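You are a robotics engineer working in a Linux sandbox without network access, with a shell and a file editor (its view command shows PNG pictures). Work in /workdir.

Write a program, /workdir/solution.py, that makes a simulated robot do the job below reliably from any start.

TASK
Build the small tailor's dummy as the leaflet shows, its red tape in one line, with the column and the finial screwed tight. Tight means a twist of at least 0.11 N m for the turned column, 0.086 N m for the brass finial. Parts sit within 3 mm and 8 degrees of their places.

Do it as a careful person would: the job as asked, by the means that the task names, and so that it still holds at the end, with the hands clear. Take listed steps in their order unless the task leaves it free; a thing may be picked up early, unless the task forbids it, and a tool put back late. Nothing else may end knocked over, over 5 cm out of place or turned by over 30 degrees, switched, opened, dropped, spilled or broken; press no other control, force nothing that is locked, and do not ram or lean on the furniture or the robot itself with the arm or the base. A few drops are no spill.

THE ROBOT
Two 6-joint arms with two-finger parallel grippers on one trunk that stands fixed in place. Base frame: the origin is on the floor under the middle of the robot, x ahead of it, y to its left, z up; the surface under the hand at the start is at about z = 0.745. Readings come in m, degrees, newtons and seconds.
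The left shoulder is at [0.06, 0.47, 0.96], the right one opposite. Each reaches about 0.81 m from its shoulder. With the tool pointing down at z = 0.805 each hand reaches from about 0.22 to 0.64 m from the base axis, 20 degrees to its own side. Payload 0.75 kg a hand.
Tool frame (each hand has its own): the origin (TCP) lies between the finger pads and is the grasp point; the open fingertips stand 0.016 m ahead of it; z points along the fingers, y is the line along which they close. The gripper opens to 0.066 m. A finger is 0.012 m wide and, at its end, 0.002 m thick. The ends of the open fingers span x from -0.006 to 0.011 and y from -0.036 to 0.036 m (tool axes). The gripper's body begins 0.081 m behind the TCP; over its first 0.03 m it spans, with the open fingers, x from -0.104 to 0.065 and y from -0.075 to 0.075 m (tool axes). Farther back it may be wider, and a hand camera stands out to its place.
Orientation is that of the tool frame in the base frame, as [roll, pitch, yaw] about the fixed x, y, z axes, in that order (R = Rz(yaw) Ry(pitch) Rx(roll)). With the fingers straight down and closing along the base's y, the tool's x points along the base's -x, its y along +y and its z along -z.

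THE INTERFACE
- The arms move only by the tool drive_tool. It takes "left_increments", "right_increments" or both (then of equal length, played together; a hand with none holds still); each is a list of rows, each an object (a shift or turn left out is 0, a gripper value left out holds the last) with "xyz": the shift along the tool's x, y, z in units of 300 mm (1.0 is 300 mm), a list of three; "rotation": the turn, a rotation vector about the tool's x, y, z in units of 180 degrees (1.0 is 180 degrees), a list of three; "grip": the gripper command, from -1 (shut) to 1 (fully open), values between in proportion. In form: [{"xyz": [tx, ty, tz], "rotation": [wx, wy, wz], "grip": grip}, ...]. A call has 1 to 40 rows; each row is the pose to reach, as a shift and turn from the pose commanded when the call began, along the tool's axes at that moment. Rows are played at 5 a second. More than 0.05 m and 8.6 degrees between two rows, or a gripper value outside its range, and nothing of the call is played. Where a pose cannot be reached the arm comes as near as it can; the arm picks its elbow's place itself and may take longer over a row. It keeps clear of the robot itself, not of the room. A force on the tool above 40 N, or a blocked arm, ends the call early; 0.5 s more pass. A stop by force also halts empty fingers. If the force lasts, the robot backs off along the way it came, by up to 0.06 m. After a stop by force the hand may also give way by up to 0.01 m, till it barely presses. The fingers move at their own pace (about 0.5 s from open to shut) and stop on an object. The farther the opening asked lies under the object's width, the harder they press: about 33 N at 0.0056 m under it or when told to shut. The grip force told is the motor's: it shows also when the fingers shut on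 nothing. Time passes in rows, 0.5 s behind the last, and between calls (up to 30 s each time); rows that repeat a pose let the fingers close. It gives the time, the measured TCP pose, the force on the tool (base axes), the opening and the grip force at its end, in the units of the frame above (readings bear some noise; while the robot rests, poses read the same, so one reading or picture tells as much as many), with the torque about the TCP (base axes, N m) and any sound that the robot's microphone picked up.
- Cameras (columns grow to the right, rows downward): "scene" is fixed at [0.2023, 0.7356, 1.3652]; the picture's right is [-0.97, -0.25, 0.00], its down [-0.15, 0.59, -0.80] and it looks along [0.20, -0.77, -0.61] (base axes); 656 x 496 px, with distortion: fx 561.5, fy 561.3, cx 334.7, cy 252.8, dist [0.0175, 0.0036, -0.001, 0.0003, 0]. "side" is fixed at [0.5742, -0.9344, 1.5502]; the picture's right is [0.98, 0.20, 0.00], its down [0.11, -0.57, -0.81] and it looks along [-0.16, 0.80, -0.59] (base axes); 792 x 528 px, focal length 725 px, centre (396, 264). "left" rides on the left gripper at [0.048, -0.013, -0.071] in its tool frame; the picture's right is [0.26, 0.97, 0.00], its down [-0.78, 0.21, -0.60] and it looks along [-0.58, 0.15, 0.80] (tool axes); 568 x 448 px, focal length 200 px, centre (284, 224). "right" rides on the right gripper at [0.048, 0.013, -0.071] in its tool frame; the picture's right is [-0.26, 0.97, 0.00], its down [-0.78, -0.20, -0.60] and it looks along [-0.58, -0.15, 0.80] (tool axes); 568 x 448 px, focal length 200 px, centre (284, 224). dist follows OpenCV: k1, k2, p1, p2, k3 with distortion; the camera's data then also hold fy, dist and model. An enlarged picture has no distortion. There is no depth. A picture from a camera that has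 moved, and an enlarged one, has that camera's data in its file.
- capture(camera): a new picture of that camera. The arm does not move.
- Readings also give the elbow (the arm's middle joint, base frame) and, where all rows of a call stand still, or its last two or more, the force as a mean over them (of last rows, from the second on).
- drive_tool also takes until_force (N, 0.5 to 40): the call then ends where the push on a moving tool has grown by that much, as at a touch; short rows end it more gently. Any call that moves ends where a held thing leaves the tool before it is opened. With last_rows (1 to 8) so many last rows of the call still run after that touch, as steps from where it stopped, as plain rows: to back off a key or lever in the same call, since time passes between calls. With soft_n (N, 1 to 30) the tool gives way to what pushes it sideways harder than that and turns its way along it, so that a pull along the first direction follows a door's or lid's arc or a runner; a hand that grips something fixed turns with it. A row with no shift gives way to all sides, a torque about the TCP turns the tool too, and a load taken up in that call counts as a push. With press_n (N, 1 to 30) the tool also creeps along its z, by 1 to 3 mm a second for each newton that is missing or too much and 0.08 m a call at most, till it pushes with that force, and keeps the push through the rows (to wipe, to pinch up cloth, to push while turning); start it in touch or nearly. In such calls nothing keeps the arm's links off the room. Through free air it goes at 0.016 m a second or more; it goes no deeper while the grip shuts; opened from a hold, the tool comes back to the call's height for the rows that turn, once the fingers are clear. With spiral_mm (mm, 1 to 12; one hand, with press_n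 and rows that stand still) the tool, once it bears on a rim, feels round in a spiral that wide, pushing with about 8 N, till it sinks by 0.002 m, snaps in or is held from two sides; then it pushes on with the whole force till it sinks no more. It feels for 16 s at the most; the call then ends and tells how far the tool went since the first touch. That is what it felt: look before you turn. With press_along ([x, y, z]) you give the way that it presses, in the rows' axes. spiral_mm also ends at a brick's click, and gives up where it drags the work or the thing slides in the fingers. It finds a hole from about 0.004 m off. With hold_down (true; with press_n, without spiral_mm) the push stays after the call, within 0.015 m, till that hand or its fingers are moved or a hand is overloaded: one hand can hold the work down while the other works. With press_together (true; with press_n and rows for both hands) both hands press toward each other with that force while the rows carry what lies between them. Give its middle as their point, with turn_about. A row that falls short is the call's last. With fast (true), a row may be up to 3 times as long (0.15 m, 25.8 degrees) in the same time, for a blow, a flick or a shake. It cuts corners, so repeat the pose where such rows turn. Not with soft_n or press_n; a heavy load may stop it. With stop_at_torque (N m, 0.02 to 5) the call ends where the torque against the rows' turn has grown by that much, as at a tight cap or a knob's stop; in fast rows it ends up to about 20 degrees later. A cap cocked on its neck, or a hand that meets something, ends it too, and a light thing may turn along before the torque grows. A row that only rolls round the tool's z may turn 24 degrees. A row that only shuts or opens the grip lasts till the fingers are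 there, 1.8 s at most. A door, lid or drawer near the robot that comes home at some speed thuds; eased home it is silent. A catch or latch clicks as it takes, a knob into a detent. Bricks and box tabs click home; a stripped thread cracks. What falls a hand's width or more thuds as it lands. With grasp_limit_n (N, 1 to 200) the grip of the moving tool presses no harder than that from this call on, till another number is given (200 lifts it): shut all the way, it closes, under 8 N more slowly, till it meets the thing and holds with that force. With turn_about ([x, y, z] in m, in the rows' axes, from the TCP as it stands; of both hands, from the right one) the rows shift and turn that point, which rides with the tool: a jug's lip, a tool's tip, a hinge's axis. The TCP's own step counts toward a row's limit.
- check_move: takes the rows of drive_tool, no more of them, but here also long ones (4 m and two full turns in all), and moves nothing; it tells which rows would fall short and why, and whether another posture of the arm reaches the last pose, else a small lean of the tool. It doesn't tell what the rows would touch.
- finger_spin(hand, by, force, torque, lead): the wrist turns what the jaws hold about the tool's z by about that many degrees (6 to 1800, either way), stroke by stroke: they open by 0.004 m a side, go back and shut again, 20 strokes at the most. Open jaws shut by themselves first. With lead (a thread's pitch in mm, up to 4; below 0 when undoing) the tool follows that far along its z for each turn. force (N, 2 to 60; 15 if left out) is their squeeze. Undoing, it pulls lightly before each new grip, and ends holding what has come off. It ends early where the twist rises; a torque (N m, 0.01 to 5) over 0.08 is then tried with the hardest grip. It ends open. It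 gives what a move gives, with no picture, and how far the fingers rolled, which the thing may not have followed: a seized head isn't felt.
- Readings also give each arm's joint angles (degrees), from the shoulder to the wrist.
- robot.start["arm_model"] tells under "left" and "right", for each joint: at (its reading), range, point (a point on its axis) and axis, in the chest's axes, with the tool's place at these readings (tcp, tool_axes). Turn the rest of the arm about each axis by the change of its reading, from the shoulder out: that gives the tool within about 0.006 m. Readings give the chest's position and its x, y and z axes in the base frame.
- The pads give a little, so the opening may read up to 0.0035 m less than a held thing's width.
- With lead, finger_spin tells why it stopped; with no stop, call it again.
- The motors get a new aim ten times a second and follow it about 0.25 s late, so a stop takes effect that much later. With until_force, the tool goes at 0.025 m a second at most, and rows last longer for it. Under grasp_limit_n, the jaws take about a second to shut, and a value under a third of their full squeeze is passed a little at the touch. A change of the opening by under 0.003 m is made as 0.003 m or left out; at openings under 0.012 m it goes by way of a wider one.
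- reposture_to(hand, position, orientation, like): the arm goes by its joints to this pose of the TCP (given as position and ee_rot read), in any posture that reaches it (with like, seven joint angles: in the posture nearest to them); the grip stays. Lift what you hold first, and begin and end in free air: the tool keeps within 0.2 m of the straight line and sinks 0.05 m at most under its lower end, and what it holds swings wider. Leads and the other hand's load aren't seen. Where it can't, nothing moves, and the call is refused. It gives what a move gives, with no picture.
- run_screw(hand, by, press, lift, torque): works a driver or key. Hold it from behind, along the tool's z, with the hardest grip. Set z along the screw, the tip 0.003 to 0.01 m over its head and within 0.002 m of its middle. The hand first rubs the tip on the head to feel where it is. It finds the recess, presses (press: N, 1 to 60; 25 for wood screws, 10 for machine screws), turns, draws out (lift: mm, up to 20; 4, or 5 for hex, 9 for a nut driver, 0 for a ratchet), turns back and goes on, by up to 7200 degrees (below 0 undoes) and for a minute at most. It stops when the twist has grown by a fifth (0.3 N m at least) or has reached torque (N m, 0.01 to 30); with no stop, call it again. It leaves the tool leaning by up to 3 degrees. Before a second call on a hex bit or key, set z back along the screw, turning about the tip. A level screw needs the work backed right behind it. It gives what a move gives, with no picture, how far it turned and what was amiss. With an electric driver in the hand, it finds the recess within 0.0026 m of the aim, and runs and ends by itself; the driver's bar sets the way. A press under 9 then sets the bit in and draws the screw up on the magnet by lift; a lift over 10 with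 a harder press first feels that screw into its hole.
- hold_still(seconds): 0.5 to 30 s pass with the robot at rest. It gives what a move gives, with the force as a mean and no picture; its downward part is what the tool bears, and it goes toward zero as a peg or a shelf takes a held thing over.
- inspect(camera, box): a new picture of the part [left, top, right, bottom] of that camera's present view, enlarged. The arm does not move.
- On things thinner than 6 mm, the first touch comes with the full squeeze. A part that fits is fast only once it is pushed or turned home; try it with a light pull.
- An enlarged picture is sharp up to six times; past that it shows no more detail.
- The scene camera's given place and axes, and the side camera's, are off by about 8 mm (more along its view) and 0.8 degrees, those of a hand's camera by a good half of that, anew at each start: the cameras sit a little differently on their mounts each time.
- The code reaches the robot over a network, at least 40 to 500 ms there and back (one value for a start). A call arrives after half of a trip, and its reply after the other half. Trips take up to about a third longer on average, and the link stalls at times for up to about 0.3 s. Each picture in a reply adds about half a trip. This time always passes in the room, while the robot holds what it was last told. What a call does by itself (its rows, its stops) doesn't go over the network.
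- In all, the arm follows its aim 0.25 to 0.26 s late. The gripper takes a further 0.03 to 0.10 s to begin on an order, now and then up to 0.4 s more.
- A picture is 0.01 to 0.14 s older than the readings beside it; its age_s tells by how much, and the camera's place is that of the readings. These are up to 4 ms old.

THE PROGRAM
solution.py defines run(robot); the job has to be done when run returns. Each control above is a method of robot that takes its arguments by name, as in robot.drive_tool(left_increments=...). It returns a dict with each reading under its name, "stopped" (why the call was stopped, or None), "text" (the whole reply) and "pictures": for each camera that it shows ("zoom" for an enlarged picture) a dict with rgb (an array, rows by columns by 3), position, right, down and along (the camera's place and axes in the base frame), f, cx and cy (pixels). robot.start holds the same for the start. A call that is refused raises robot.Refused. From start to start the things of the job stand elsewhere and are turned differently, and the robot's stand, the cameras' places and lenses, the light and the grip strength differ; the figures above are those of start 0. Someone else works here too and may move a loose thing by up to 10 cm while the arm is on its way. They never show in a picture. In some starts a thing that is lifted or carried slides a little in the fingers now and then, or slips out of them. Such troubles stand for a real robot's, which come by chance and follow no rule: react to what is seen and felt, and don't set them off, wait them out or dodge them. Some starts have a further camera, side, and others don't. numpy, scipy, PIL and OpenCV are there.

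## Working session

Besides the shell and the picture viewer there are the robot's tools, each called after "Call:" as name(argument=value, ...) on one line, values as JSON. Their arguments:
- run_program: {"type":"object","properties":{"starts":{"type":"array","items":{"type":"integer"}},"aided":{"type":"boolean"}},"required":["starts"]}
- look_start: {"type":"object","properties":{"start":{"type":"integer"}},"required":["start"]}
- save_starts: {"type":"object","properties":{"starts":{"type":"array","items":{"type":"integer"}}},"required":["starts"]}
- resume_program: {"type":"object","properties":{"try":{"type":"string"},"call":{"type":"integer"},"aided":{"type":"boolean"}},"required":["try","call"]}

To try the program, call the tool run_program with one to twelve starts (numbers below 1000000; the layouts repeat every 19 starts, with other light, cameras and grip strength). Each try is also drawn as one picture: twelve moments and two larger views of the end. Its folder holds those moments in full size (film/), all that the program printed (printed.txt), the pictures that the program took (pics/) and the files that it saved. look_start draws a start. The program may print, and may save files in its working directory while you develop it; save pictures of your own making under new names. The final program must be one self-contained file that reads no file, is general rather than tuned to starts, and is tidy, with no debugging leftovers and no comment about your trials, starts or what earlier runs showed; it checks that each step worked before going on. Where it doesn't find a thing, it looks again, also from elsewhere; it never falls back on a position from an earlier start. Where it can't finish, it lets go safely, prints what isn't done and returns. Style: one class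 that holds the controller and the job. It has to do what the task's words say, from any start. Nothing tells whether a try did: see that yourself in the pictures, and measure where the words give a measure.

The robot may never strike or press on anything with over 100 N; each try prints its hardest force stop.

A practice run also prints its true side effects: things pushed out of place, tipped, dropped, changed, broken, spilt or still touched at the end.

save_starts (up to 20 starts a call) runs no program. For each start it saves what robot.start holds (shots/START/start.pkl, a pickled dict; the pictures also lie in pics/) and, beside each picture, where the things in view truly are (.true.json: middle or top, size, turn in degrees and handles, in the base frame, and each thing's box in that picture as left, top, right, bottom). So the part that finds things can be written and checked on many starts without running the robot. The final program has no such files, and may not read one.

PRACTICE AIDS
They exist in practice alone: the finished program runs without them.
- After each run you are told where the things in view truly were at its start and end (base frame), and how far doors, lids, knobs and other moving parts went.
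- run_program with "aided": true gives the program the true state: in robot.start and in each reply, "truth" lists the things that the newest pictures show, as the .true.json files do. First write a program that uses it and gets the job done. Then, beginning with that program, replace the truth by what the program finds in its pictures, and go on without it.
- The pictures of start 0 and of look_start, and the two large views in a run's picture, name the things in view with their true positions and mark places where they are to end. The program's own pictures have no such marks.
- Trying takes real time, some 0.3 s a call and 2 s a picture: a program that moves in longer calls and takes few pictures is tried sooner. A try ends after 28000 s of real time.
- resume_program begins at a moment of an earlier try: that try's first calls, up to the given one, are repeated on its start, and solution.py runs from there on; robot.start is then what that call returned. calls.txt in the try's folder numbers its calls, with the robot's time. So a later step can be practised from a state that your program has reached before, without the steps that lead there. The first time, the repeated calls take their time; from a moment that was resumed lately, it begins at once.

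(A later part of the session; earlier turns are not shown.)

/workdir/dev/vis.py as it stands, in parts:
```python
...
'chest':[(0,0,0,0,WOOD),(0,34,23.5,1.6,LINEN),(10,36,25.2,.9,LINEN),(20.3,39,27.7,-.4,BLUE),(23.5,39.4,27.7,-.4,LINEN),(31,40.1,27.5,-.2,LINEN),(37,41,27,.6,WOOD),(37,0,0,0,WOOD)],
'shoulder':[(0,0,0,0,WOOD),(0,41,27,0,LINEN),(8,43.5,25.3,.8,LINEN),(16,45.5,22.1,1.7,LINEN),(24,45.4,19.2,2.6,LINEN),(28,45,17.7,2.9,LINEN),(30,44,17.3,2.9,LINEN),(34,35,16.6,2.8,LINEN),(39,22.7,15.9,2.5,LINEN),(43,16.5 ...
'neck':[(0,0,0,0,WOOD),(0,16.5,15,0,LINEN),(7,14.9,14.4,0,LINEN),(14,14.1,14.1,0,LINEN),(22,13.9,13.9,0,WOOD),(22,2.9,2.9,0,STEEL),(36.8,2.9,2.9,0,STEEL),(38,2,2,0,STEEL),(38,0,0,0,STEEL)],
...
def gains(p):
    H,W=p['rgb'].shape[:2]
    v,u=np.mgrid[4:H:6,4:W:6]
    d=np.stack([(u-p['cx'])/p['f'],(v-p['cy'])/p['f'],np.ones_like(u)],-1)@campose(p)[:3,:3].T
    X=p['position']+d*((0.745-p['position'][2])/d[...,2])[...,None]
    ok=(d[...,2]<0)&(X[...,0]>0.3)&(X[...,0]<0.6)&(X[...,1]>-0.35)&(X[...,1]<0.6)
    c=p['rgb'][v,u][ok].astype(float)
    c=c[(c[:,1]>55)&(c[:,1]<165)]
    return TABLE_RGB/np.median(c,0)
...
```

```bash
mkdir -p /workdir/src; cd /workdir/src; cat > a_geometry.py <<'E'
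"""Builds the small tailor's dummy from the parts that lie on the table.

Outlines of the parts, fitted to camera pictures, feed one Kalman filter that
holds the poses of the parts and the errors of the cameras and arms. One hand
builds; the other fetches far parts, watches the joints and steadies the work.
Lengths are in metres and angles in radians unless a comment says otherwise.
"""
import itertools
import math
from types import SimpleNamespace

import cv2
import numpy as np
from scipy.spatial import cKDTree
from scipy.spatial.transform import Rotation

MM, DEG = 1e-3, math.pi / 180
TABLE_Z = 0.745


# ---------------------------------------------------------------- rigid motions

def rot_x(angle):
    c, s = math.cos(angle), math.sin(angle)
    return np.array([[1, 0, 0], [0, c, -s], [0, s, c]])


def rot_y(angle):
    c, s = math.cos(angle), math.sin(angle)
    return np.array([[c, 0, s], [0, 1, 0], [-s, 0, c]])


def rot_z(angle):
    c, s = math.cos(angle), math.sin(angle)
    return np.array([[c, -s, 0], [s, c, 0], [0, 0, 1]])


def frame(rotation=None, position=(0, 0, 0)):
    pose = np.eye(4)
    if rotation is not None:
        pose[:3, :3] = rotation
    pose[:3, 3] = position
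    return pose


def shift(x=0.0, y=0.0, z=0.0):
    return frame(position=(x, y, z))


def inverse(pose):
    return frame(pose[:3, :3].T, -pose[:3, :3].T @ pose[:3, 3])


def from_vector(vector):
    """The pose for a shift and a rotation vector."""
    return frame(cv2.Rodrigues(np.array(vector[3:], float))[0], vector[:3])


def to_vector(pose):
    return np.concatenate([pose[:3, 3], Rotation.from_matrix(pose[:3, :3]).as_rotvec()])


def between(start, end):
    """Shift and rotation vector from one pose to another, in the axes of the first."""
    return to_vector(inverse(start) @ end)


def apply(pose, points):
    return np.asarray(points) @ pose[:3, :3].T + pose[:3, 3]


def unit(vectors):
    return vectors / (np.linalg.norm(vectors, axis=-1, keepdims=True) + 1e-12)


def wrap(angle):
    return (angle + math.pi) % (2 * math.pi) - math.pi


def heading(vector):
    return math.atan2(vector[1], vector[0])


def lean(pose):
    """The angle between a pose's z axis and the vertical."""
    return math.acos(np.clip(pose[2, 2], -1, 1))


def spread(shifts, turns):
    """Six standard deviations from shifts in mm and turns in degrees."""
    return np.concatenate([np.broadcast_to(shifts, 3) * MM, np.broadcast_to(turns, 3) * DEG])


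# ------------------------------------------------------------------------- arms

SIDE = {'left': 1, 'right': -1}
OTHER = {'left': 'right', 'right': 'left'}
SHOULDER = {hand: np.array([0.06, 0.47 * side, 0.96]) for hand, side in SIDE.items()}
UPPER_ARM, FOREARM, WRIST_TO_TCP = np.array([0.06, 0, 0.3]), 0.3, 0.1997
FLANGE = np.array([[0.0, 0, 1], [0, 1, 0], [-1, 0, 0]])
DOWN = np.diag([-1.0, 1, -1])
JOINT_RANGE = np.array([[-170, -95, 24, -120, -98, -168], [170, 66, 160, 120, 120, 168]]) * DEG
FULL_GAP, TIP = 0.066, 0.016


def arm_chain(hand, joints):
    """The tool pose, and a point on and the direction of every joint's axis."""
    side, shoulder = SIDE[hand], SHOULDER[hand]
    waist = rot_z(-side * joints[0])
    upper = waist @ rot_y(joints[1])
    fore = upper @ rot_y(joints[2] - math.pi / 2)
    rolled = fore @ rot_x(-side * joints[3])
    bent = rolled @ rot_y(joints[4])
    elbow = shoulder + upper @ UPPER_ARM
    wrist = elbow + fore[:, 0] * FOREARM
    tool = frame(bent @ rot_x(-side * joints[5]) @ FLANGE, wrist + bent[:, 0] * WRIST_TO_TCP)
    points = [shoulder, shoulder, elbow, wrist, wrist, wrist]
    axes = [-side * waist[:, 2], waist[:, 1], waist[:, 1],
            -side * fore[:, 0], rolled[:, 1], -side * bent[:, 0]]
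    return tool, points, axes


def forward(hand, joints):
    return arm_chain(hand, joints)[0]


def solve_arm(hand, tool):
    """The joints for a tool pose; an arm that is too short points toward it."""
    side, axes = SIDE[hand], tool[:3, :3] @ FLANGE.T
    wrist = tool[:3, 3] - axes[:, 0] * WRIST_TO_TCP - SHOULDER[hand]
    upper, crank = np.linalg.norm(UPPER_ARM), math.atan2(UPPER_ARM[0], UPPER_ARM[2])
    cosine = (wrist @ wrist - upper ** 2 - FOREARM ** 2) / (2 * upper * FOREARM)
    bend = math.acos(np.clip(cosine, -1, 1))
    pitch = (math.atan2(math.hypot(*wrist[:2]), wrist[2]) - crank
             - math.atan2(FOREARM * math.sin(bend), upper + FOREARM * math.cos(bend)))
    rest = (rot_z(heading(wrist)) @ rot_y(pitch + bend + crank - math.pi / 2)).T @ axes
    sign = 1 if rest[2, 0] <= 0 else -1
    return np.array([-side * heading(wrist), pitch, bend + crank,
                     -side * math.atan2(sign * rest[1, 0], -sign * rest[2, 0]),
                     sign * math.acos(np.clip(rest[0, 0], -1, 1)),
                     -side * math.atan2(sign * rest[0, 1], sign * rest[0, 2])])


def in_range(joints):
    return bool(np.all(joints > JOINT_RANGE[0]) and np.all(joints < JOINT_RANGE[1]))


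def gravity_torques(hand, joints):
    tool, points, axes = arm_chain(hand, joints)
    shoulder, elbow, wrist = points[1:4]
    links = [(0.8, (shoulder + elbow) / 2, 2), (0.75, (elbow + wrist) / 2, 4),
             (0.9, (wrist + tool[:3, 3]) / 2, 6)]
    torques = np.zeros(6)
    for mass, centre, carriers in links:
        for j in range(carriers):
            arm = centre - points[j]
            torques[j] += 9.81 * mass * (axes[j][1] * arm[0] - axes[j][0] * arm[1])
    return torques


def joint_lag(hand, joints, direction):
    """How far sag and friction keep joints from their command when they last moved so."""
    load = gravity_torques(hand, joints)
    sag = np.array([0, 0.15, 0.3, 0.5, 0.5, 0]) * load
    friction = np.array([0.3, 0.15, 0.3, 0.2, 0.2, 0.3]) + 0.075 * abs(load)
    return (sag - direction * friction) * DEG


def hand_spheres(gap):
    """Centres and radii of balls that cover the gripper, in the tool frame."""
    half = gap / MM / 2
    finger = [(2, 3, 11, 7), (2, 5, 0, 11), (1, 9, -15, 14), (0, 14, -35, 19), (0, 20, -60, 24)]
    balls = [(x, side * (half + y), z, r) for x, y, z, r in finger for side in (-1, 1)]
    balls += [(x, y, -108, 32) for x, y in ((-76, 0), (-40, 0), (36, 0), (0, -46), (0, 46))]
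    balls += [(48, 0, -80, 28), (0, 0, -150, 52), (0, 0, -200, 48)]
    balls = np.array(balls) * MM
    return balls[:, :3], balls[:, 3]


def arm_spheres(hand, joints, gap):
    """The tool pose, and balls that cover the gripper and the forearm, in the base frame."""
    tool, points, _ = arm_chain(hand, joints)
    centres, radii = hand_spheres(gap)
    forearm = np.linspace(points[2], points[3], 7)[:-1]
    return tool, np.vstack([apply(tool, centres), forearm]), np.append(radii, [0.045] * 6)


E
cat > b_vision.py <<'E'
# ------------------------------------------------------------------------ parts

CLOTH, WOOD, LINEN, RED, BRASS, BROWN, STEEL, BLACK, GREEN, BLUE = range(10)
UNLIKE, ANYTHING = -1, -2


def shape(rings, tenon=None, hollow=False):
    """A part as a stack of elliptic rings about the dummy's axis, its tape toward -y.

    A ring is its height, half length, half width and middle in y (mm), and the
    material up to the next ring. A tenon is its half length, half width and height.
    """
    rings = np.array(rings, float)
    sizes, materials = rings[:, :4] * MM, rings[:-1, 4].astype(int)
    tenon = None if tenon is None else np.array(tenon) * MM
    top = sizes[:, 0].max()
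    return SimpleNamespace(rings=sizes, materials=materials, tenon=tenon, hollow=hollow,
                           taped=LINEN in materials, radius=sizes[:, 1].max(), top=top,
                           height=top + (0 if tenon is None else tenon[2]))


def turned(rings, hollow=False):
    return shape([(z, r, r, 0, material) for z, r, material in rings], hollow=hollow)


SHAPES = {
    'foot': turned([(0, 0, BLACK), (0, 65.3, BLACK), (8.2, 66, BLACK), (10.4, 64.9, BLACK),
                    (22.2, 17, BLACK), (22.2, 4, STEEL), (28.5, 4, STEEL), (29.8, 3.2, STEEL),
                    (29.8, 0, STEEL)]),
    'column': turned([(0, 0, BROWN), (0, 16.8, BROWN), (12.4, 16.7, BROWN), (17.8, 11, BROWN),
                      (31.8, 13.4, BROWN), (47, 10.4, BROWN), (55, 14.9, BROWN), (55, 4.5, STEEL),
                      (78.5, 4.5, STEEL), (80, 3.3, STEEL), (80, 0, STEEL)]),
    'collar': turned([(0, 5.1, BRASS), (0, 21.1, BRASS), (10, 21, BRASS), (10, 5.1, BRASS),
                      (6, 5.1, BRASS)], hollow=True),
    'hip': shape([(0, 0, 0, 0, WOOD), (0, 42.4, 26.5, 1, LINEN), (9, 43.5, 27.3, 1, LINEN),
                  (18.1, 43.6, 27.7, 1, BLACK), (21.4, 43.6, 27.6, 1, LINEN),
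                  (30, 42.5, 26.9, 1, LINEN), (38, 40.3, 26.2, 1, LINEN),
                  (45, 38.5, 25, 1, WOOD), (45, 0, 0, 0, WOOD)], tenon=(12, 6.5, 10)),
    'waist': shape([(0, 0, 0, 0, WOOD), (0, 38.5, 25, 1, LINEN), (8, 36, 24.1, 0.7, LINEN),
                    (16, 32.9, 22.8, 0.3, LINEN), (21.2, 32.4, 22.3, 0.1, GREEN),
                    (24.6, 32.2, 22.2, -0.1, LINEN), (33, 32.7, 22.9, -0.7, LINEN),
                    (40, 34, 23.5, -1, WOOD), (40, 0, 0, 0, WOOD)], tenon=(12, 6.5, 10)),
    'chest': shape([(0, 0, 0, 0, WOOD), (0, 34, 23.5, -1, LINEN), (10, 36, 24.4, -1.3, LINEN),
                    (20.2, 38.9, 27.7, -3, BLUE), (23.5, 39.4, 27.7, -3, LINEN),
                    (31, 40.1, 27.5, -2.8, LINEN), (37, 41, 27, -2, WOOD), (37, 0, 0, 0, WOOD)],
                   tenon=(12, 6.5, 10)),
    'shoulder': shape([(0, 0, 0, 0, WOOD), (0, 41, 27, -2, LINEN), (8, 43.5, 25.2, -1.2, LINEN),
                       (16, 45.6, 22.1, -0.2, LINEN), (24, 45.3, 19.1, 0.6, LINEN),
                       (28, 45, 17.7, 0.9, LINEN), (30, 42.9, 17.3, 0.8, LINEN),
                       (34, 34.5, 16.6, 0.8, LINEN), (39, 22.7, 15.8, 0.5, LINEN),
                       (43, 16.4, 15, 0, WOOD), (43, 0, 0, 0, WOOD)], tenon=(7, 4.5, 10)),
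    'neck': shape([(0, 0, 0, 0, WOOD), (0, 16.5, 15, 0, LINEN), (7, 14.9, 14.4, 0, LINEN),
                   (14, 14.1, 14.1, 0, LINEN), (22, 13.9, 13.9, 0, WOOD), (22, 2.9, 2.9, 0, STEEL),
                   (36.8, 2.9, 2.9, 0, STEEL), (38, 2, 2, 0, STEEL), (38, 0, 0, 0, STEEL)]),
    'disc': turned([(0, 3.3, BROWN), (0, 15.4, BROWN), (9.5, 15.2, BROWN), (9.5, 3.3, BROWN),
                    (6, 3.3, BROWN)], hollow=True),
    'finial': turned([(0, 0, BRASS), (0, 9, BRASS), (3, 9.3, BRASS), (5, 8.5, BRASS),
                      (8, 12, BRASS), (13, 11.9, BRASS), (18, 11.9, BRASS), (22, 9.7, BRASS),
                      (26, 7.2, BRASS), (29, 1.5, BRASS), (29, 0, BRASS)]),
}
TAPE_HALF_WIDTH = 1.8 * MM


def middle(name):
    return np.array([0, 0, SHAPES[name].height / 2])


def extent(name):
    """The radius of a ball about a part's middle that holds it."""
    rings = SHAPES[name].rings
    return np.hypot(rings[:, 0] - SHAPES[name].height / 2, rings[:, 1]).max()


def surface(rings, band, part, angle):
    """Points part way up a band between two rings, with the ways round and up."""
    rise = rings[band + 1] - rings[band]
    z, a, b, y = np.moveaxis(rings[band] + rise * part[..., None], -1, 0)
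    dz, da, db, dy = np.moveaxis(rise, -1, 0)
    c, s = np.cos(angle), np.sin(angle)
    return (np.stack([a * c, y + b * s, z], -1),
            unit(np.stack([-(a + 1e-6) * s, (b + 1e-6) * c, 0 * z], -1)),
            unit(np.stack([da * c, dy + db * s, dz], -1)))


def facing(rings, band, part, angle, eye):
    points, around, up = surface(rings, *np.broadcast_arrays(band, part, angle))
    return np.sum(unit(np.cross(around, up)) * unit(eye - points), -1)


def skin(name, step):
    """Points all over a part, about a step apart, with their normals and materials."""
    part, rows = SHAPES[name], []
    for band, (low, high) in enumerate(zip(part.rings, part.rings[1:])):
        levels = math.ceil(np.linalg.norm((high - low)[:2]) / step)
        for level in (np.arange(levels) + 0.5) / levels:
            count = math.ceil(math.pi * (low + (high - low) * level)[1:3].sum() / step)
            rows += [(band, level, 2 * math.pi * i / count) for i in range(count)]
    band, level, angle = np.array(rows).T
    points, around, up = surface(part.rings, band.astype(int), level, angle)
    return points, unit(np.cross(around, up)), part.materials[band.astype(int)]


def contains(name, points, margin=0.3 * MM):
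    part = SHAPES[name]
    rings = part.rings[1:3] if part.hollow else part.rings[1:-1]
    x, y, z = np.moveaxis(points, -1, 0)
    heights = rings[:, 0] + np.arange(len(rings)) * 1e-7
    a, b, offset = (np.interp(z, heights, rings[:, i]) for i in (1, 2, 3))
    inside = (x / (a - margin)) ** 2 + ((y - offset) / (b - margin)) ** 2 < 1
    inside &= (z > margin) & (z < part.top - margin)
    if part.tenon is not None:
        a, b, height = part.tenon + MM
        inside |= (abs(x) < a) & (abs(y) < b) & (z > part.top) & (z < part.top + height)
    return inside


def hidden_by(name, points, eye):
    """Which points a part hides from an eye, all in that part's frame."""
    radius, rays = extent(name) + 5 * MM, unit(eye - points)
    closest = np.sum((middle(name) - points) * rays, -1)
    near = np.linalg.norm(points + rays * closest[:, None] - middle(name), axis=1) < radius
    near &= (closest > -radius) & (closest < np.linalg.norm(eye - points, axis=1))
    steps = np.append(np.arange(1, 12, 1.5) * MM, np.arange(12 * MM, 2 * radius, 3 * MM))
    march = np.maximum(closest[near] - radius, 0)[:, None] + steps
    near[near] = contains(name, points[near, None] + rays[near, None] * march[..., None]).any(1)
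    return near


def part_outline(name, eye, step):
    """The edges that a part shows to an eye.

    Each row is a point, the way along the edge, the way to its inner side, and the
    materials on the inner and the outer side.
    """
    part, rows = SHAPES[name], []
    rings, materials = part.rings, part.materials

    def add(band, level, angle, upright, side, inner, outer):
        band, level, angle = np.broadcast_arrays(band, level, angle)
        points, around, up = surface(rings, band, level, angle)
        across = (np.cross(around, up) if outer == UNLIKE else around) if upright else up
        rows.append(np.column_stack([points, up if upright else around, across * side,
                                     np.tile([inner, outer], (len(points), 1))]))

    for k in range(1, len(materials)):
        count = int(np.clip(math.pi * rings[k, 1:3].sum() / step, 10, 90))
        angle = (np.arange(count) + 0.5) * 2 * math.pi / count
        below, above = facing(rings, k - 1, 1.0, angle, eye), facing(rings, k, 0.0, angle, eye)
        both = angle[(below > 0.1) & (above > 0.1)]
        before, after = rings[k] - rings[k - 1], rings[k + 1] - rings[k]
        if materials[k] != materials[k - 1]:
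            add(k, 0.0, both, False, 1, materials[k], materials[k - 1])
        if part.hollow and k == 3:
            add(k - 1, 1.0, angle[below > 0.1], False, -1, materials[k], ANYTHING)
        elif before[1] * after[0] > before[0] * after[1]:
            add(k, 0.0, angle[(below <= 0) & (above > 0)], False, 1, materials[k], UNLIKE)
            add(k - 1, 1.0, angle[(below > 0) & (above <= 0)], False, -1, materials[k - 1], UNLIKE)
    grid = np.linspace(0, 2 * math.pi, 49)
    for k, rise in enumerate(np.diff(rings, axis=0)):
        if rise[0] < 0.3 * MM:
            continue
        count = max(1, round(math.hypot(rise[0], rise[1]) / step))
        level = (np.arange(count) + 0.5) / count
        front = facing(rings, k, level[:, None], grid, eye)
        i, j = np.nonzero(front[:, :-1] * front[:, 1:] < 0)
        angle = grid[j] + grid[1] * front[i, j] / (front[i, j] - front[i, j + 1])
        add(k, level[i], angle, True, -1, materials[k], UNLIKE)
        for side in (-1, 1) if materials[k] == LINEN else ():
            angle = side * TAPE_HALF_WIDTH / (rings[k, 1] + rise[1] * level) - math.pi / 2
            seen = facing(rings, k, level, angle, eye) > 0.25
            add(k, level[seen], angle[seen], True, -side, RED, LINEN)
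    rows = np.concatenate(rows)
    return rows[~hidden_by(name, rows[:, :3], eye)]


def finger_outline(gap):
    """The edges of both fingers as the hand's own camera sees them, in the tool frame."""
    corners = np.array([[14.04, 15.41, -14], [8.78, 0.07, 16],
                        [-1.42, -0.16, 15.43], [-12.17, 2.87, -14]]) * MM + [0, gap / 2, 0]
    rows = []
    for k, (first, last, count) in enumerate([(0.1, 0.95, 16), (0.25, 0.8, 8), (0.05, 0.7, 12)]):
        along = corners[k + 1] - corners[k]
        for level, side in itertools.product(np.linspace(first, last, count), (-1, 1)):
            point = corners[k] + along * level
            vectors = np.array([point, unit(along), unit(corners.mean(0) - point)]) * [1, side, 1]
            rows.append([*vectors.ravel(), BLACK, UNLIKE])
    return np.array(rows)


# --------------------------------------------------------------------- pictures

# Per material: the colour under the light that shows the cloth in its own, and
# the spread of redness, blueness and brightness.
COLOURS = np.array([
    (92, 108, 90, 0.04, 0.035, 0.36), (215, 172, 105, 0.06, 0.09, 0.25),
    (175, 168, 142, 0.035, 0.06, 0.45), (130, 22, 20, 0.35, 0.25, 0.4),
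    (165, 135, 42, 0.07, 0.22, 0.5), (68, 42, 28, 0.14, 0.1, 0.45),
    (175, 175, 170, 0.04, 0.05, 0.45), (30, 29, 28, 0.045, 0.065, 0.55),
    (25, 90, 35, 0.25, 0.25, 0.4), (28, 45, 130, 0.2, 0.3, 0.4)], np.float32)


def colour_features(rgb):
    red, green, blue = np.moveaxis(np.log(np.maximum(rgb, 0) + 12), -1, 0)
    return np.stack([red - green, blue - green, green], -1)


def material_odds(rgb):
    """For every pixel the probability of each material."""
    offsets = (colour_features(rgb)[..., None, :] - colour_features(COLOURS[:, :3])) / COLOURS[:, 3:]
    density = (1 + np.sum(offsets ** 2, -1) / 6) ** -4.5 / COLOURS[:, 3:].prod(1)
    return density / (density.sum(-1, keepdims=True) + 0.05)


def picture_pose(picture):
    axes = np.column_stack([picture['right'], picture['down'], picture['along']])
    return frame(Rotation.from_matrix(axes).as_matrix(), picture['position'])


def picture_lens(picture):
    return np.array([picture['f'], picture['cx'] - 0.5, picture['cy'] - 0.5])


def project(lens, points):
    return points[..., :2] / np.maximum(points[..., 2:], 1e-3) * lens[0] + lens[1:]


def on_plane(lens, camera, pixels, height):
    """Where the rays of pixels meet a level plane; far off if they never do."""
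    flat = (np.asarray(pixels) - lens[1:]) / lens[0]
    rays = np.concatenate([flat, np.ones_like(flat[..., :1])], -1) @ camera[:3, :3].T
    return camera[:3, 3] + rays * (height - camera[2, 3]) / np.minimum(rays[..., 2:], -1e-3)


def white_balance(picture):
    """Gains that give the table's cloth its own colour."""
    rows, columns = np.mgrid[2:picture['rgb'].shape[0]:4, 2:picture['rgb'].shape[1]:4]
    x, y, _ = on_plane(picture_lens(picture), picture_pose(picture),
                       np.stack([columns, rows], -1), TABLE_Z).transpose(2, 0, 1)
    on_table = (x > 0.28) & (x < 0.58) & (y > -0.35) & (y < 0.6)
    colours = picture['rgb'][rows, columns][on_table].astype(np.float32)
    colours = colours[(colours[:, 1] > 55) & (colours[:, 1] < 165)]
    return COLOURS[CLOTH, :3] / np.median(colours, 0) if len(colours) > 50 else np.ones(3, np.float32)


def edge_pixels(view, pose, outline):
    """The pixels of an outline and the normals there that point to the inner side."""
    points = apply(pose, outline[:, :3])
    pixels = project(view.lens, points)
    along, inward = (project(view.lens, points + outline[:, i:i + 3] @ pose[:3, :3].T * 1e-4) - pixels
                     for i in (3, 6))
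    normals = unit(along[:, ::-1] * [-1, 1])
    return pixels, normals * np.sign(np.sum(normals * inward, 1, keepdims=True))


def in_picture(view, pixels, margin=1):
    return np.all((pixels > margin) & (pixels < np.array(view.image.shape[1::-1]) - 1 - margin), -1)


def slide_outline(view, pose, outline, reach):
    """Turns a pose about the camera, by up to so many pixels, to where its outline fits best."""
    if view.odds is None:
        view.odds = material_odds(cv2.resize(view.image, None, fx=1 / 3, fy=1 / 3,
                                             interpolation=cv2.INTER_AREA))
    outline = outline[outline[:, 10] == UNLIKE]
    pixels, normals = edge_pixels(view, pose, outline)
    steps = int(reach / 3) + 1
    pad = ((2 * steps + 3,) * 2,) * 2
    maps = {int(material): (np.pad(view.odds[..., int(material)], pad),
                            np.pad(1 - view.odds[..., int(material)], pad))
            for material in set(outline[:, 9])}
    score = np.zeros((2 * steps + 1,) * 2, np.float32)
    usable = in_picture(view, pixels, -3 * steps)
    for pixel, normal, material in zip(pixels[usable], normals[usable], outline[usable, 9]):
        sides = np.round((pixel + [4 * normal, -4 * normal] - 1) / 3).astype(int) + steps + 3
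        inner, outer = (odds[v:v + len(score), u:u + len(score)]
                        for odds, (u, v) in zip(maps[int(material)], sides))
        score += inner * outer
    best = np.unravel_index(np.argmax(cv2.GaussianBlur(score, (0, 0), 0.8)), score.shape)
    centre = apply(pose, outline[:, :3].mean(0))
    moved = centre + np.append((np.array(best[::-1]) - steps) * 3 * centre[2] / view.lens[0], 0)
    return from_vector([0, 0, 0, *np.cross(unit(centre), unit(moved))]) @ pose


def find_edges(view, outline, pixels, normals, reach):
    """Looks along each normal for a step between the right materials."""
    steps = np.arange(-reach - 4, reach + 5, dtype=np.float32)
    lines = (pixels[:, None] + normals[:, None] * steps[:, None]).astype(np.float32)
    colours = cv2.remap(view.image, lines[..., 0], lines[..., 1], cv2.INTER_LINEAR)
    odds, index, visible = material_odds(colours), np.arange(len(outline)), in_picture(view, lines)
    inner = odds[index, :, outline[:, 9].astype(int)]
    outer = np.select([outline[:, 10:] == UNLIKE, outline[:, 10:] == ANYTHING], [1 - inner, 1],
                      odds[index, :, outline[:, 10].astype(int)])
    slope = np.pad(np.linalg.norm(colours[:, 2:] - colours[:, :-2], axis=-1), ((0, 0), (1, 1)))

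    def at(values, offset):
        return values[:, 4 + offset:len(steps) - 4 + offset]

    score = np.maximum(at(inner, 2), at(inner, 3)) * np.maximum(at(outer, -2), at(outer, -3))
    score *= np.clip(at(slope, 0) / 15, 0, 1) * (at(visible, 3) & at(visible, -3))
    score *= (at(slope, 0) >= at(slope, 1)) & (at(slope, 0) > at(slope, -1))
    best = np.argmax(score * np.exp(-(steps[4:-4] / reach) ** 2), 1)
    before, peak, after = (slope[index, best + k] for k in (3, 4, 5))
    fraction = np.clip((before - after) / (2 * (before - 2 * peak + after) - 1e-9), -0.5, 0.5)
    covered = (odds[index, best + 1, BLACK] > 0.5) & (outline[:, 10] == UNLIKE)
    return pixels + normals * (steps[best + 4] + fraction)[:, None], score[index, best] > 0.4, covered


def fit_outline(view, outline_at, expected, covariance, reach):
    """Fits a pose in the camera's frame to the picture, or gives None.

    The result holds the pose, the curvature and slope of the picture's cost there,
    and how many edge points, and what share of them, were found where they belong.
    """
    pose, prior = expected, np.linalg.inv(covariance)
    outline = outline_at(pose)
    if np.sum(outline[:, 10] == UNLIKE) < 8:
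        return None
    if reach > 12:
        pose = slide_outline(view, pose, outline, reach)
    for span in (14, 8, 5, 3, 3) if reach > 7 else (7, 4, 3):
        outline = outline_at(pose)
        if len(outline) < 8:
            return None
        pixels, normals = edge_pixels(view, pose, outline)
        targets, found, covered = find_edges(view, outline, pixels, normals, span)
        found &= ~covered | (span <= 5)
        if found.sum() < 8:
            return None
        for scale in np.maximum(span / np.array([2.5, 4, 5.5, 7]), 0.6):
            points = apply(pose, outline[:, :3])
            misses = np.sum(normals * (project(view.lens, points) - targets), 1)
            slopes = np.column_stack([normals, -np.sum(normals * points[:, :2], 1) / points[:, 2]])
            slopes = slopes * (view.lens[0] / points[:, 2:]) @ pose[:3, :3]
            jacobian = np.hstack([slopes, np.cross(outline[:, :3], slopes)])
            weighted = jacobian.T * found / (1 + (misses / scale) ** 2) ** 2 / (2 * scale) ** 2
            curvature, slope = weighted @ jacobian, weighted @ misses
            step = -np.linalg.solve(curvature + prior, slope + prior @ between(expected, pose))
            pose = pose @ from_vector(step)
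    good = found & (abs(misses) < 1.5)
    return SimpleNamespace(pose=pose, curvature=curvature, slope=slope + curvature @ step,
                           count=good.sum(), share=good.sum() / max(in_picture(view, pixels).sum(), 1),
                           outline=outline, good=good, pixels=pixels)


E
```

```text
(no output)
```

```bash
cd /workdir/src; cat > c_filter.py <<'E'
# -------------------------------------------------------------------- the robot

FLEX = spread(0.5, 0.1)
ON_TABLE = spread((1.5, 1.5, 0.1), (0.2, 0.2, 2))


class Trouble(Exception):
    """A step did not work."""


class DummyBuilder:
    """Knows where everything is, moves the arms and does the job."""

    def __init__(self, robot):
        self.robot, self.reply = robot, robot.start
        pictures = robot.start['pictures']
        self.fixed_cameras = [camera for camera in ('scene', 'side') if camera in pictures]
        self.lens = {camera: picture_lens(p) for camera, p in pictures.items()}
        self.size = {camera: np.array(p['rgb'].shape[1::-1]) for camera, p in pictures.items()}
        self.gains = {camera: white_balance(p) for camera, p in pictures.items()}
        self.cloud = {name: skin(name, 5 * MM)[0] for name in SHAPES}
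        self.furniture = np.zeros((0, 3))

        # Every frame hangs on a parent and has six error states; an arm has nine more.
        frames = [*SIDE, *(camera + ' camera' for camera in pictures), *SHAPES]
        self.slot = {name: np.arange(6 * i, 6 * i + 6) for i, name in enumerate(frames)}
        for i, hand in enumerate(SIDE):
            self.slot[hand + ' arm'] = 6 * len(frames) + np.arange(9 * i, 9 * i + 9)
        self.state = np.zeros(6 * len(frames) + 18)
        self.covariance = np.zeros((len(self.state),) * 2)
        self.parent, self.offset = {}, {}
        self.joints, self.command, self.extra_lag = {}, {}, {}
        for hand in SIDE:
            self.attach(hand, None, self.tool_reading(hand), FLEX)
            self.loosen(hand + ' arm', np.append(np.array([1.2, 0.6, 0.6, 2.5, 2.5, 2.5]) * DEG,
                                                 [4.5 * MM] * 3))
            self.attach(hand + ' camera', hand,
                        inverse(self.offset[hand]) @ picture_pose(pictures[hand]), spread(4, 0.45))
            self.joints[hand] = solve_arm(hand, self.offset[hand])
            self.command[hand] = None
            self.extra_lag[hand] = np.zeros((2, 6))
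        for camera in self.fixed_cameras:
            self.attach(camera + ' camera', None, picture_pose(pictures[camera]),
                        spread((7, 7, 12), 0.7))

    # ---- the filter

    def attach(self, name, parent, offset, deviations):
        """Starts a frame's estimate afresh, at an offset from its parent."""
        slot = self.slot[name]
        self.parent[name], self.offset[name] = parent, offset
        self.state[slot] = self.covariance[slot] = self.covariance[:, slot] = 0
        self.loosen(name, deviations)

    def hand_over(self, name, parent, deviations):
        self.attach(name, parent, inverse(self.pose(parent)) @ self.pose(name), deviations)

    def loosen(self, name, deviations):
        self.covariance[self.slot[name], self.slot[name]] += deviations ** 2

    def chain(self, name):
        return [] if name is None else [name, *self.chain(self.parent[name])]

    def parts(self):
        return [name for name in SHAPES if name in self.parent]

    def pose(self, name, state=None):
        """The best estimate of a frame in the base frame."""
        if name is None:
            return np.eye(4)
        state = self.state if state is None else state
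        pose = self.offset[name] @ from_vector(state[self.slot[name]])
        if name not in SIDE:
            return self.pose(self.parent[name], state) @ pose
        errors, joints = state[self.slot[name + ' arm']], self.joints[name]
        return (shift(*errors[6:]) @ forward(name, joints + errors[:6])
                @ inverse(forward(name, joints)) @ pose)

    def relative(self, observer, name, state=None):
        """A frame's pose from another frame, and how it changes with the states."""
        state = self.state if state is None else state
        frames = set(self.chain(observer)) ^ set(self.chain(name))
        frames |= {hand + ' arm' for hand in frames & set(SIDE)}
        pose = inverse(self.pose(observer, state)) @ self.pose(name, state)
        jacobian = np.zeros((6, len(state)))
        for index in itertools.chain(*(self.slot[key] for key in frames)):
            nudged = state.copy()
            nudged[index] += 1e-4
            change = inverse(self.pose(observer, nudged) @ pose) @ self.pose(name, nudged)
            jacobian[:, index] = np.append(change[:3, 3], change[[2, 0, 1], [1, 2, 0]]) * 1e4
        return pose, jacobian

    def doubt(self, observer, name):
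        """The standard deviations of a frame's pose as seen from another."""
        jacobian = self.relative(observer, name)[1]
        return np.sqrt(np.diag(jacobian @ self.covariance @ jacobian.T))

    def fuse(self, observer, name, fit, floor):
        """Takes in a fitted outline, trusting it no further than the floor's covariance."""
        limit = np.linalg.inv(floor)
        damping = limit @ np.linalg.inv(fit.curvature + limit)
        curvature, slope = damping @ fit.curvature, damping @ fit.slope
        change = np.zeros_like(self.state)
        for _ in range(2):
            pose, jacobian = self.relative(observer, name, self.state + change)
            cross = self.covariance @ jacobian.T
            gain = cross @ np.linalg.inv(np.eye(6) + curvature @ jacobian @ cross)
            change = -gain @ (curvature @ (between(fit.pose, pose) - jacobian @ change) + slope)
        self.state += change
        self.covariance -= gain @ curvature @ cross.T
        self.covariance = (self.covariance + self.covariance.T) / 2

    def tool_reading(self, hand):
        turn = Rotation.from_euler('xyz', self.reply[hand + '_ee_rot'], degrees=True)
        return frame(turn.as_matrix(), self.reply[hand + '_position'])

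    def tool_moved(self, hand, reading):
        """Takes a new reading of a tool; what was known of the arm's flex fades with the way."""
        way, slot = between(self.offset[hand], reading), self.slot[hand]
        kept = math.exp(-np.linalg.norm(way[:3]) / 0.25 - np.linalg.norm(way[3:]) / 0.8)
        self.state[slot] *= kept
        self.covariance[slot] *= kept
        self.covariance[:, slot] *= kept
        self.loosen(hand, FLEX * math.sqrt(1 - kept ** 2))
        self.offset[hand], self.joints[hand] = reading, solve_arm(hand, reading)

    def call(self, control, **arguments):
        """Uses a control that moves or waits, and takes in its readings."""
        self.reply = getattr(self.robot, control)(**arguments)
        for hand in SIDE:
            self.tool_moved(hand, self.tool_reading(hand))
        return self.reply

    def gap(self, hand):
        return self.reply[hand + '_finger_gap']

    # ---- looking

    def view(self, camera, box=None):
        """A new picture, whole or of a box, with its colours evened out."""
        if box is None:
            picture = self.robot.capture(camera=camera)['pictures'][camera]
        else:
            picture = self.robot.inspect(camera=camera, box=box)['pictures']['zoom']
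        if camera in SIDE:
            self.tool_moved(camera, picture_pose(picture) @ inverse(self.offset[camera + ' camera']))
        image = cv2.GaussianBlur(picture['rgb'].astype(np.float32), (0, 0), 0.7) * self.gains[camera]
        return SimpleNamespace(camera=camera, eye=camera + ' camera', image=image,
                               lens=picture_lens(picture), odds=None)

    def close_up(self, camera, points, margin):
        """An enlarged picture of points with a margin round them, or None if out of sight."""
        local, size = apply(inverse(self.pose(camera + ' camera')), points), self.size[camera]
        pixels = project(self.lens[camera], local)
        seen = (local[:, 2] > 0.02) & np.all((pixels > 0) & (pixels < size), 1)
        if seen.mean() < 0.4:
            return None
        low, high = pixels[seen].min(0), pixels[seen].max(0)
        room = (high - low) * 1.5 + 2 * margin * self.lens[camera][0] / local[seen, 2].mean()
        span = size * np.clip((room / size).max(), 1 / 6, 1)
        corner = np.clip((low + high - span) / 2, 0, size - span)
        return self.view(camera, [int(v) for v in (*corner, *(corner + span))])

    def outline_function(self, view, name):
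        """Gives for a pose in the camera's frame the edges that no other part hides."""
        if name in SIDE:
            return lambda pose: finger_outline(self.gap(name))
        others = [(other, inverse(self.pose(other)) @ self.pose(view.eye))
                  for other in self.parts() if other != name]

        def outline_at(pose):
            eye = inverse(pose)[:3, 3]
            outline = part_outline(name, eye, max(7 * np.linalg.norm(eye) / view.lens[0], MM))
            for other, camera in others:
                outline = outline[~hidden_by(other, apply(camera @ pose, outline[:, :3]), camera[:3, 3])]
            return outline
        return outline_at

    def fit(self, view, name):
        """Fits a part, or a hand's fingers, near where it is expected; None if it isn't there."""
        expected, jacobian = self.relative(view.eye, name)
        centre = np.zeros(3) if name in SIDE else middle(name)
        ray = apply(expected, centre)
        distance, along = np.linalg.norm(ray), unit(ray) @ expected[:3, :3]
        pivot = np.eye(6)
        pivot[:3, 3:] = np.cross(centre, np.eye(3)).T
        floor = np.diag(spread(0.12 + 0.25 * distance / view.lens[0] / MM, 0.8) ** 2)
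        floor[:3, :3] += np.outer(along, along) * (0.015 * distance) ** 2
        floor = pivot @ floor @ pivot.T
        covariance = jacobian @ self.covariance @ jacobian.T
        across = np.eye(3) - np.outer(along, along)
        sideways = math.sqrt(np.linalg.eigvalsh(across @ covariance[:3, :3] @ across)[-1])
        reach = min(3.5 * sideways * view.lens[0] / ray[2] + 2, 150)
        fit = fit_outline(view, self.outline_function(view, name), expected, covariance + floor, reach)
        if fit is not None:
            miss = between(expected, fit.pose)
            fit.surprise, fit.floor = miss @ np.linalg.solve(covariance + floor, miss), floor
        return fit

    def measure(self, view, name):
        fit = self.fit(view, name)
        if fit is None or fit.count < 22 or fit.share < 0.55 or fit.surprise > 30:
            return False
        self.fuse(view.eye, name, fit, fit.floor)
        return True

    def look(self, name, cameras):
        """Measures a part with each of these cameras; gives those that saw it."""
        saw = []
        for camera in cameras:
            margin = 3 * self.doubt(camera + ' camera', name)[:3].max() + 3 * MM
            view = self.close_up(camera, apply(self.pose(name), self.cloud[name]), margin)
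            if view is not None and self.measure(view, name):
                saw.append(camera)
        return saw

    def look_at_fingers(self, hand):
        width, height = self.size[hand]
        return self.measure(self.view(hand, [int(v) for v in (width / 4, height / 4,
                                                              width * 3 / 4, height * 3 / 4)]), hand)

E
cat > d_motion.py <<'E'
    # ---- moving

    def joints_for(self, hand, tool):
        """The joint readings at which the tool truly has this pose."""
        errors = self.state[self.slot[hand + ' arm']]
        flex = from_vector(self.state[self.slot[hand]])
        return solve_arm(hand, shift(*-errors[6:]) @ tool @ inverse(flex)) - errors[:6]

    def true_arm(self, hand, joints, gap):
        errors = self.state[self.slot[hand + ' arm']]
        tool, centres, radii = arm_spheres(hand, joints + errors[:6], gap)
        return shift(*errors[6:]) @ tool, centres + errors[6:], radii

    def lag(self, hand, joints, direction):
        back, forth = self.extra_lag[hand]
        return (joint_lag(hand, joints, direction)
                + (back * (1 - direction) + forth * (1 + direction)) / 2)

    def reset_command(self, hand):
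        """Commands the pose that the tool has, so that the command is known again."""
        joints = self.joints[hand]
        command = forward(hand, joints - self.lag(hand, joints, np.zeros(6)))
        angles = Rotation.from_matrix(command[:3, :3]).as_euler('xyz', degrees=True)
        self.call('reposture_to', hand=hand, position=command[:3, 3].tolist(),
                  orientation=angles.tolist(), like=self.reply[hand + '_joint angles'])
        self.command[hand] = command

    def play(self, hand, commands, **options):
        """Drives through commanded poses; gives the reason if that was stopped."""
        commands = list(commands)
        while commands:
            rows = []
            for command in commands[:40]:
                way = between(self.command[hand], command) / np.repeat([0.3, math.pi], 3)
                if np.linalg.norm(way[:3]) > 1 or np.linalg.norm(way[3:]) > 0.9:
                    break
                rows.append({'xyz': way[:3].tolist(), 'rotation': way[3:].tolist()})
            stopped = self.call('drive_tool', **{hand + '_increments': rows}, **options)['stopped']
            self.command[hand], commands = commands[len(rows) - 1], commands[len(rows):]
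            if stopped:
                self.command[hand] = forward(hand, self.joints[hand] - self.lag(hand, self.joints[hand], 0))
                return stopped
        return None

    def follow(self, hand, path, speed, **options):
        """Moves along joint values, smoothly and with sag and friction allowed for."""
        start = self.joints[hand]
        path = np.array([start, *path])
        path = np.concatenate([np.linspace(a, b, 8, endpoint=False) for a, b in zip(path, path[1:])]
                              + [path[-1:]])
        tools = [forward(hand, joints) for joints in path]
        ways = np.array([between(a, b) for a, b in zip(tools, tools[1:])])
        times = np.cumsum([0, *np.maximum(np.linalg.norm(ways[:, :3], axis=1) / speed,
                                          np.linalg.norm(ways[:, 3:], axis=1) / min(5 * speed, 0.55))])
        count = math.ceil(times[-1] * 5) + 2
        pace = np.minimum(np.minimum(np.arange(count), np.arange(count)[::-1]) + 1, 3)
        moments = np.cumsum(pace) / pace.sum() * times[-1]
        commands, anchor, direction = [], start.copy(), np.zeros(6)
        for joints in np.column_stack([np.interp(moments, times, column) for column in path.T]):
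            moving = abs(joints - anchor) > 0.04 * DEG
            direction[moving], anchor[moving] = np.sign(joints - anchor)[moving], joints[moving]
            commands.append(forward(hand, joints - self.lag(hand, joints, direction)))
        stopped = self.play(hand, commands, **options)
        return stopped, direction

    def move_joints(self, hand, path, speed):
        """Follows a path through free air and learns from where the joints come to rest."""
        before = np.array([self.joints[hand], *path])[-2]
        stopped, direction = self.follow(hand, path, speed)
        if stopped:
            raise Trouble(f'the {hand} arm was stopped: {stopped}')
        miss = np.clip(self.joints[hand] - path[-1], -DEG, DEG)
        for j in np.nonzero(direction)[0]:
            self.extra_lag[hand][int(direction[j] > 0), j] += 0.6 * miss[j]

    def straight_path(self, hand, tool):
        start = self.pose(hand)
        way = between(start, tool)
        count = math.ceil(np.linalg.norm(way[:3]) / 0.015 + np.linalg.norm(way[3:]) / 0.1 + 0.01)
        return [self.joints_for(hand, start @ from_vector(way * (i + 1) / count)) for i in range(count)]

    def move(self, hand, tool, speed=0.06):
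        self.move_joints(hand, self.straight_path(hand, tool), speed)

    def grip(self, hand, gap, force=200):
        rows = [{'grip': float(np.clip(2 * gap / FULL_GAP - 1, -1, 1))}] * 3
        self.call('drive_tool', **{hand + '_increments': rows}, grasp_limit_n=force)

E
cat > /workdir/build.sh <<'E'
#!/bin/sh
cd /workdir; cat src/[a-z]_*.py > dev/main.py; python3 -c "import sys; sys.path.insert(0,'dev'); import main"
E
chmod +x /workdir/build.sh; /workdir/build.sh
cat > /workdir/dev/harness.py <<'E'
"""Dev helpers: truth comparison, picture overlays."""
import pickle, time, traceback, os
from main import *
import main
np.set_printoptions(precision=2,suppress=True,linewidth=170)
NAMES={'dummy foot':'foot','brass collar':'collar','hip block':'hip','waist block':'waist','chest block':'chest','shoulder block':'shoulder','neck block':'neck','neck disc':'disc','turned column':'column','brass finial':'finial'}
AXIS={'hip':-1.0,'waist':-0.5,'chest':2.6,'shoulder':2.0}
def truepose(t):
    n=NAMES[t['name']]
    R=rot_z(t['yaw']*DEG)
    if n=='column' and t['tilt']>45: R=R@rot_y(t['tilt']*DEG)
    return frame(R,np.array(t['centre'])-R[:,2]*SHAPES[n].height/2+R[:,1]*AXIS.get(n,0)*MM)
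class Spy:
    def __init__(s,robot):
        s.r=robot; s.start=robot.start; s.Refused=robot.Refused; s.truth={}; s.n=0; s.take(robot.start); s.texts=[]
    def take(s,r):
        for t in r.get('truth') or []:
            if t['name'] in NAMES: s.truth[NAMES[t['name']]]=t
    def __getattr__(s,n):
        f=getattr(s.r,n)
        def g(**k):
            r=f(**k); s.n+=1; s.take(r); s.texts.append((s.n,n,{a:(b if 'increments' not in a else len(b)) for a,b in k.items()},r.get('text'))); return r
        return g
def mm(v): return np.round(np.r_[v[:3]/MM,v[3:]/DEG],1)
class Dev(DummyBuilder):
    verbose=True; keep=True
    def __init__(s,robot):
        s.shots=0
        super().__init__(Spy(robot))
    def seed(s,name):
        s.attach(name,None,truepose(s.robot.truth[name]),spread((1,1,.1),(.2,.2,3)) if name!='column' or s.robot.truth[name]['tilt']<45 else spread((.3,1,1),(3,1,1)))
    def err(s,name):
        t=s.robot.truth.get(name)
        if t is None: return None
        P=s.pose(name); c=apply(P,middle(name)-[0,AXIS.get(name,0)*MM,0])
        return np.round(np.r_[(c-t['centre'])/MM,wrap(heading(P[:,0])-t['yaw']*DEG)/DEG if SHAPES[name].taped else 0,lean(P)/DEG-t['tilt']],1)
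    def tr(s,name):
        t=s.robot.truth[name]; return '%s %s yaw %s tilt %s'%(name,t['centre'],t['yaw'],t['tilt'])
    def fit(s,view,name):
        f=super().fit(view,name); s.shots+=1
        if s.verbose: print('   fit %d %s %s'%(s.shots,view.camera,name),None if f is None else 'n %d share %.2f sur %.1f'%(f.count,f.share,f.surprise))
        if s.keep:
            im=np.clip(view.image,0,255).astype(np.uint8).copy()
            if f is not None:
                for u,g in zip(f.pixels,f.good): cv2.circle(im,(int(round(u[0])),int(round(u[1]))),1,(0,255,255) if g else (255,0,255),-1)
            os.makedirs('o',exist_ok=True); cv2.imwrite('o/%03d_%s_%s.jpg'%(s.shots,view.camera,name),im[...,::-1])
        return f
    def say(s,*a): print('[%d t%.0f]'%(s.robot.n,s.reply['t']),*a)
    def finish(s):
        open('texts.txt','w').write('\n'.join('%s %s %s\n%s'%t for t in s.robot.texts))
def launch(cls,robot):
    b=cls(robot)
    try: b.job()
    except Exception: traceback.print_exc(file=__import__('sys').stdout)
    finally: b.finish()
E
cat > /workdir/solution.py <<'E'
import sys; sys.path.insert(0,'/workdir/dev')
from harness import *
class X(Dev):
    def job(s):
        for n in SHAPES:
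            if n in s.robot.truth: s.seed(n)
        for h in SIDE:
            s.reset_command(h); s.say(h,mm(between(s.command[h],s.offset[h])))
            s.grip(h,0.02); s.look_at_fingers(h)
            s.grip(h,0.066); s.look_at_fingers(h)
            print(mm(s.state[s.slot[h+' camera']]),mm(s.doubt(h+' camera',h)))
        for n in s.parts(): s.look(n,s.fixed_cameras)
        for h in SIDE:
            for az,r,z,tilt,roll in [(0.6,0.36,1.0,0,0),(0.9,0.4,0.95,0.3,1.2),(0.3,0.36,0.95,0,-1.2)]:
                a=-SIDE[h]*az
                M=frame(rot_z(a)@rot_y(-tilt)@DOWN@rot_z(roll),SHOULDER[h]*[1,1,0]+[r*np.cos(a),r*np.sin(a),z])
                q=s.joints_for(h,M); s.move_joints(h,[q],0.15); s.say(h,'joint miss',(s.joints[h]-q)/DEG)
                for n in sorted(s.parts(),key=lambda n:np.linalg.norm(s.pose(n)[:2,3]-M[:2,3]))[:4]: s.look(n,[h])
                print(s.state[s.slot[h+' arm']][:6]/DEG,s.state[s.slot[h+' arm']][6:]/MM)
            s.move_joints(h,[solve_arm(h,frame(DOWN,[0.3,0.47*SIDE[h],1.05]))],0.15)
        for n in s.parts(): print(n,s.err(n))
        h='left'; rng=np.random.default_rng(0)
        for i in range(6):
            M=frame(DOWN@rot_z(rng.uniform(-1,1)),[0.33+rng.uniform(-.05,.05),0.13+rng.uniform(-.03,.05),rng.uniform(.9,1.0)])
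            s.move_joints(h,[s.joints_for(h,shift(z=0.04)@M)],0.12)
            print('hover',mm(to_vector(s.pose(h))*[1,1,1,0,0,0]-to_vector(shift(z=0.04)@M)*[1,1,1,0,0,0])[:3])
            for dz in [0.02,0.01,0.005,0.0,0.0,0.0]:
                G=shift(z=dz)@M; s.move(h,G,0.03); print(dz,(s.pose(h)[:3,3]-G[:3,3])/MM,(s.joints[h]-s.joints_for(h,G))/DEG)
            s.call('hold_still',seconds=3); print('creep',(s.pose(h)[:3,3]-G[:3,3])/MM)
        print(s.extra_lag[h]/DEG)
def run(robot): launch(X,robot)
E
```

```text
(no output)
```

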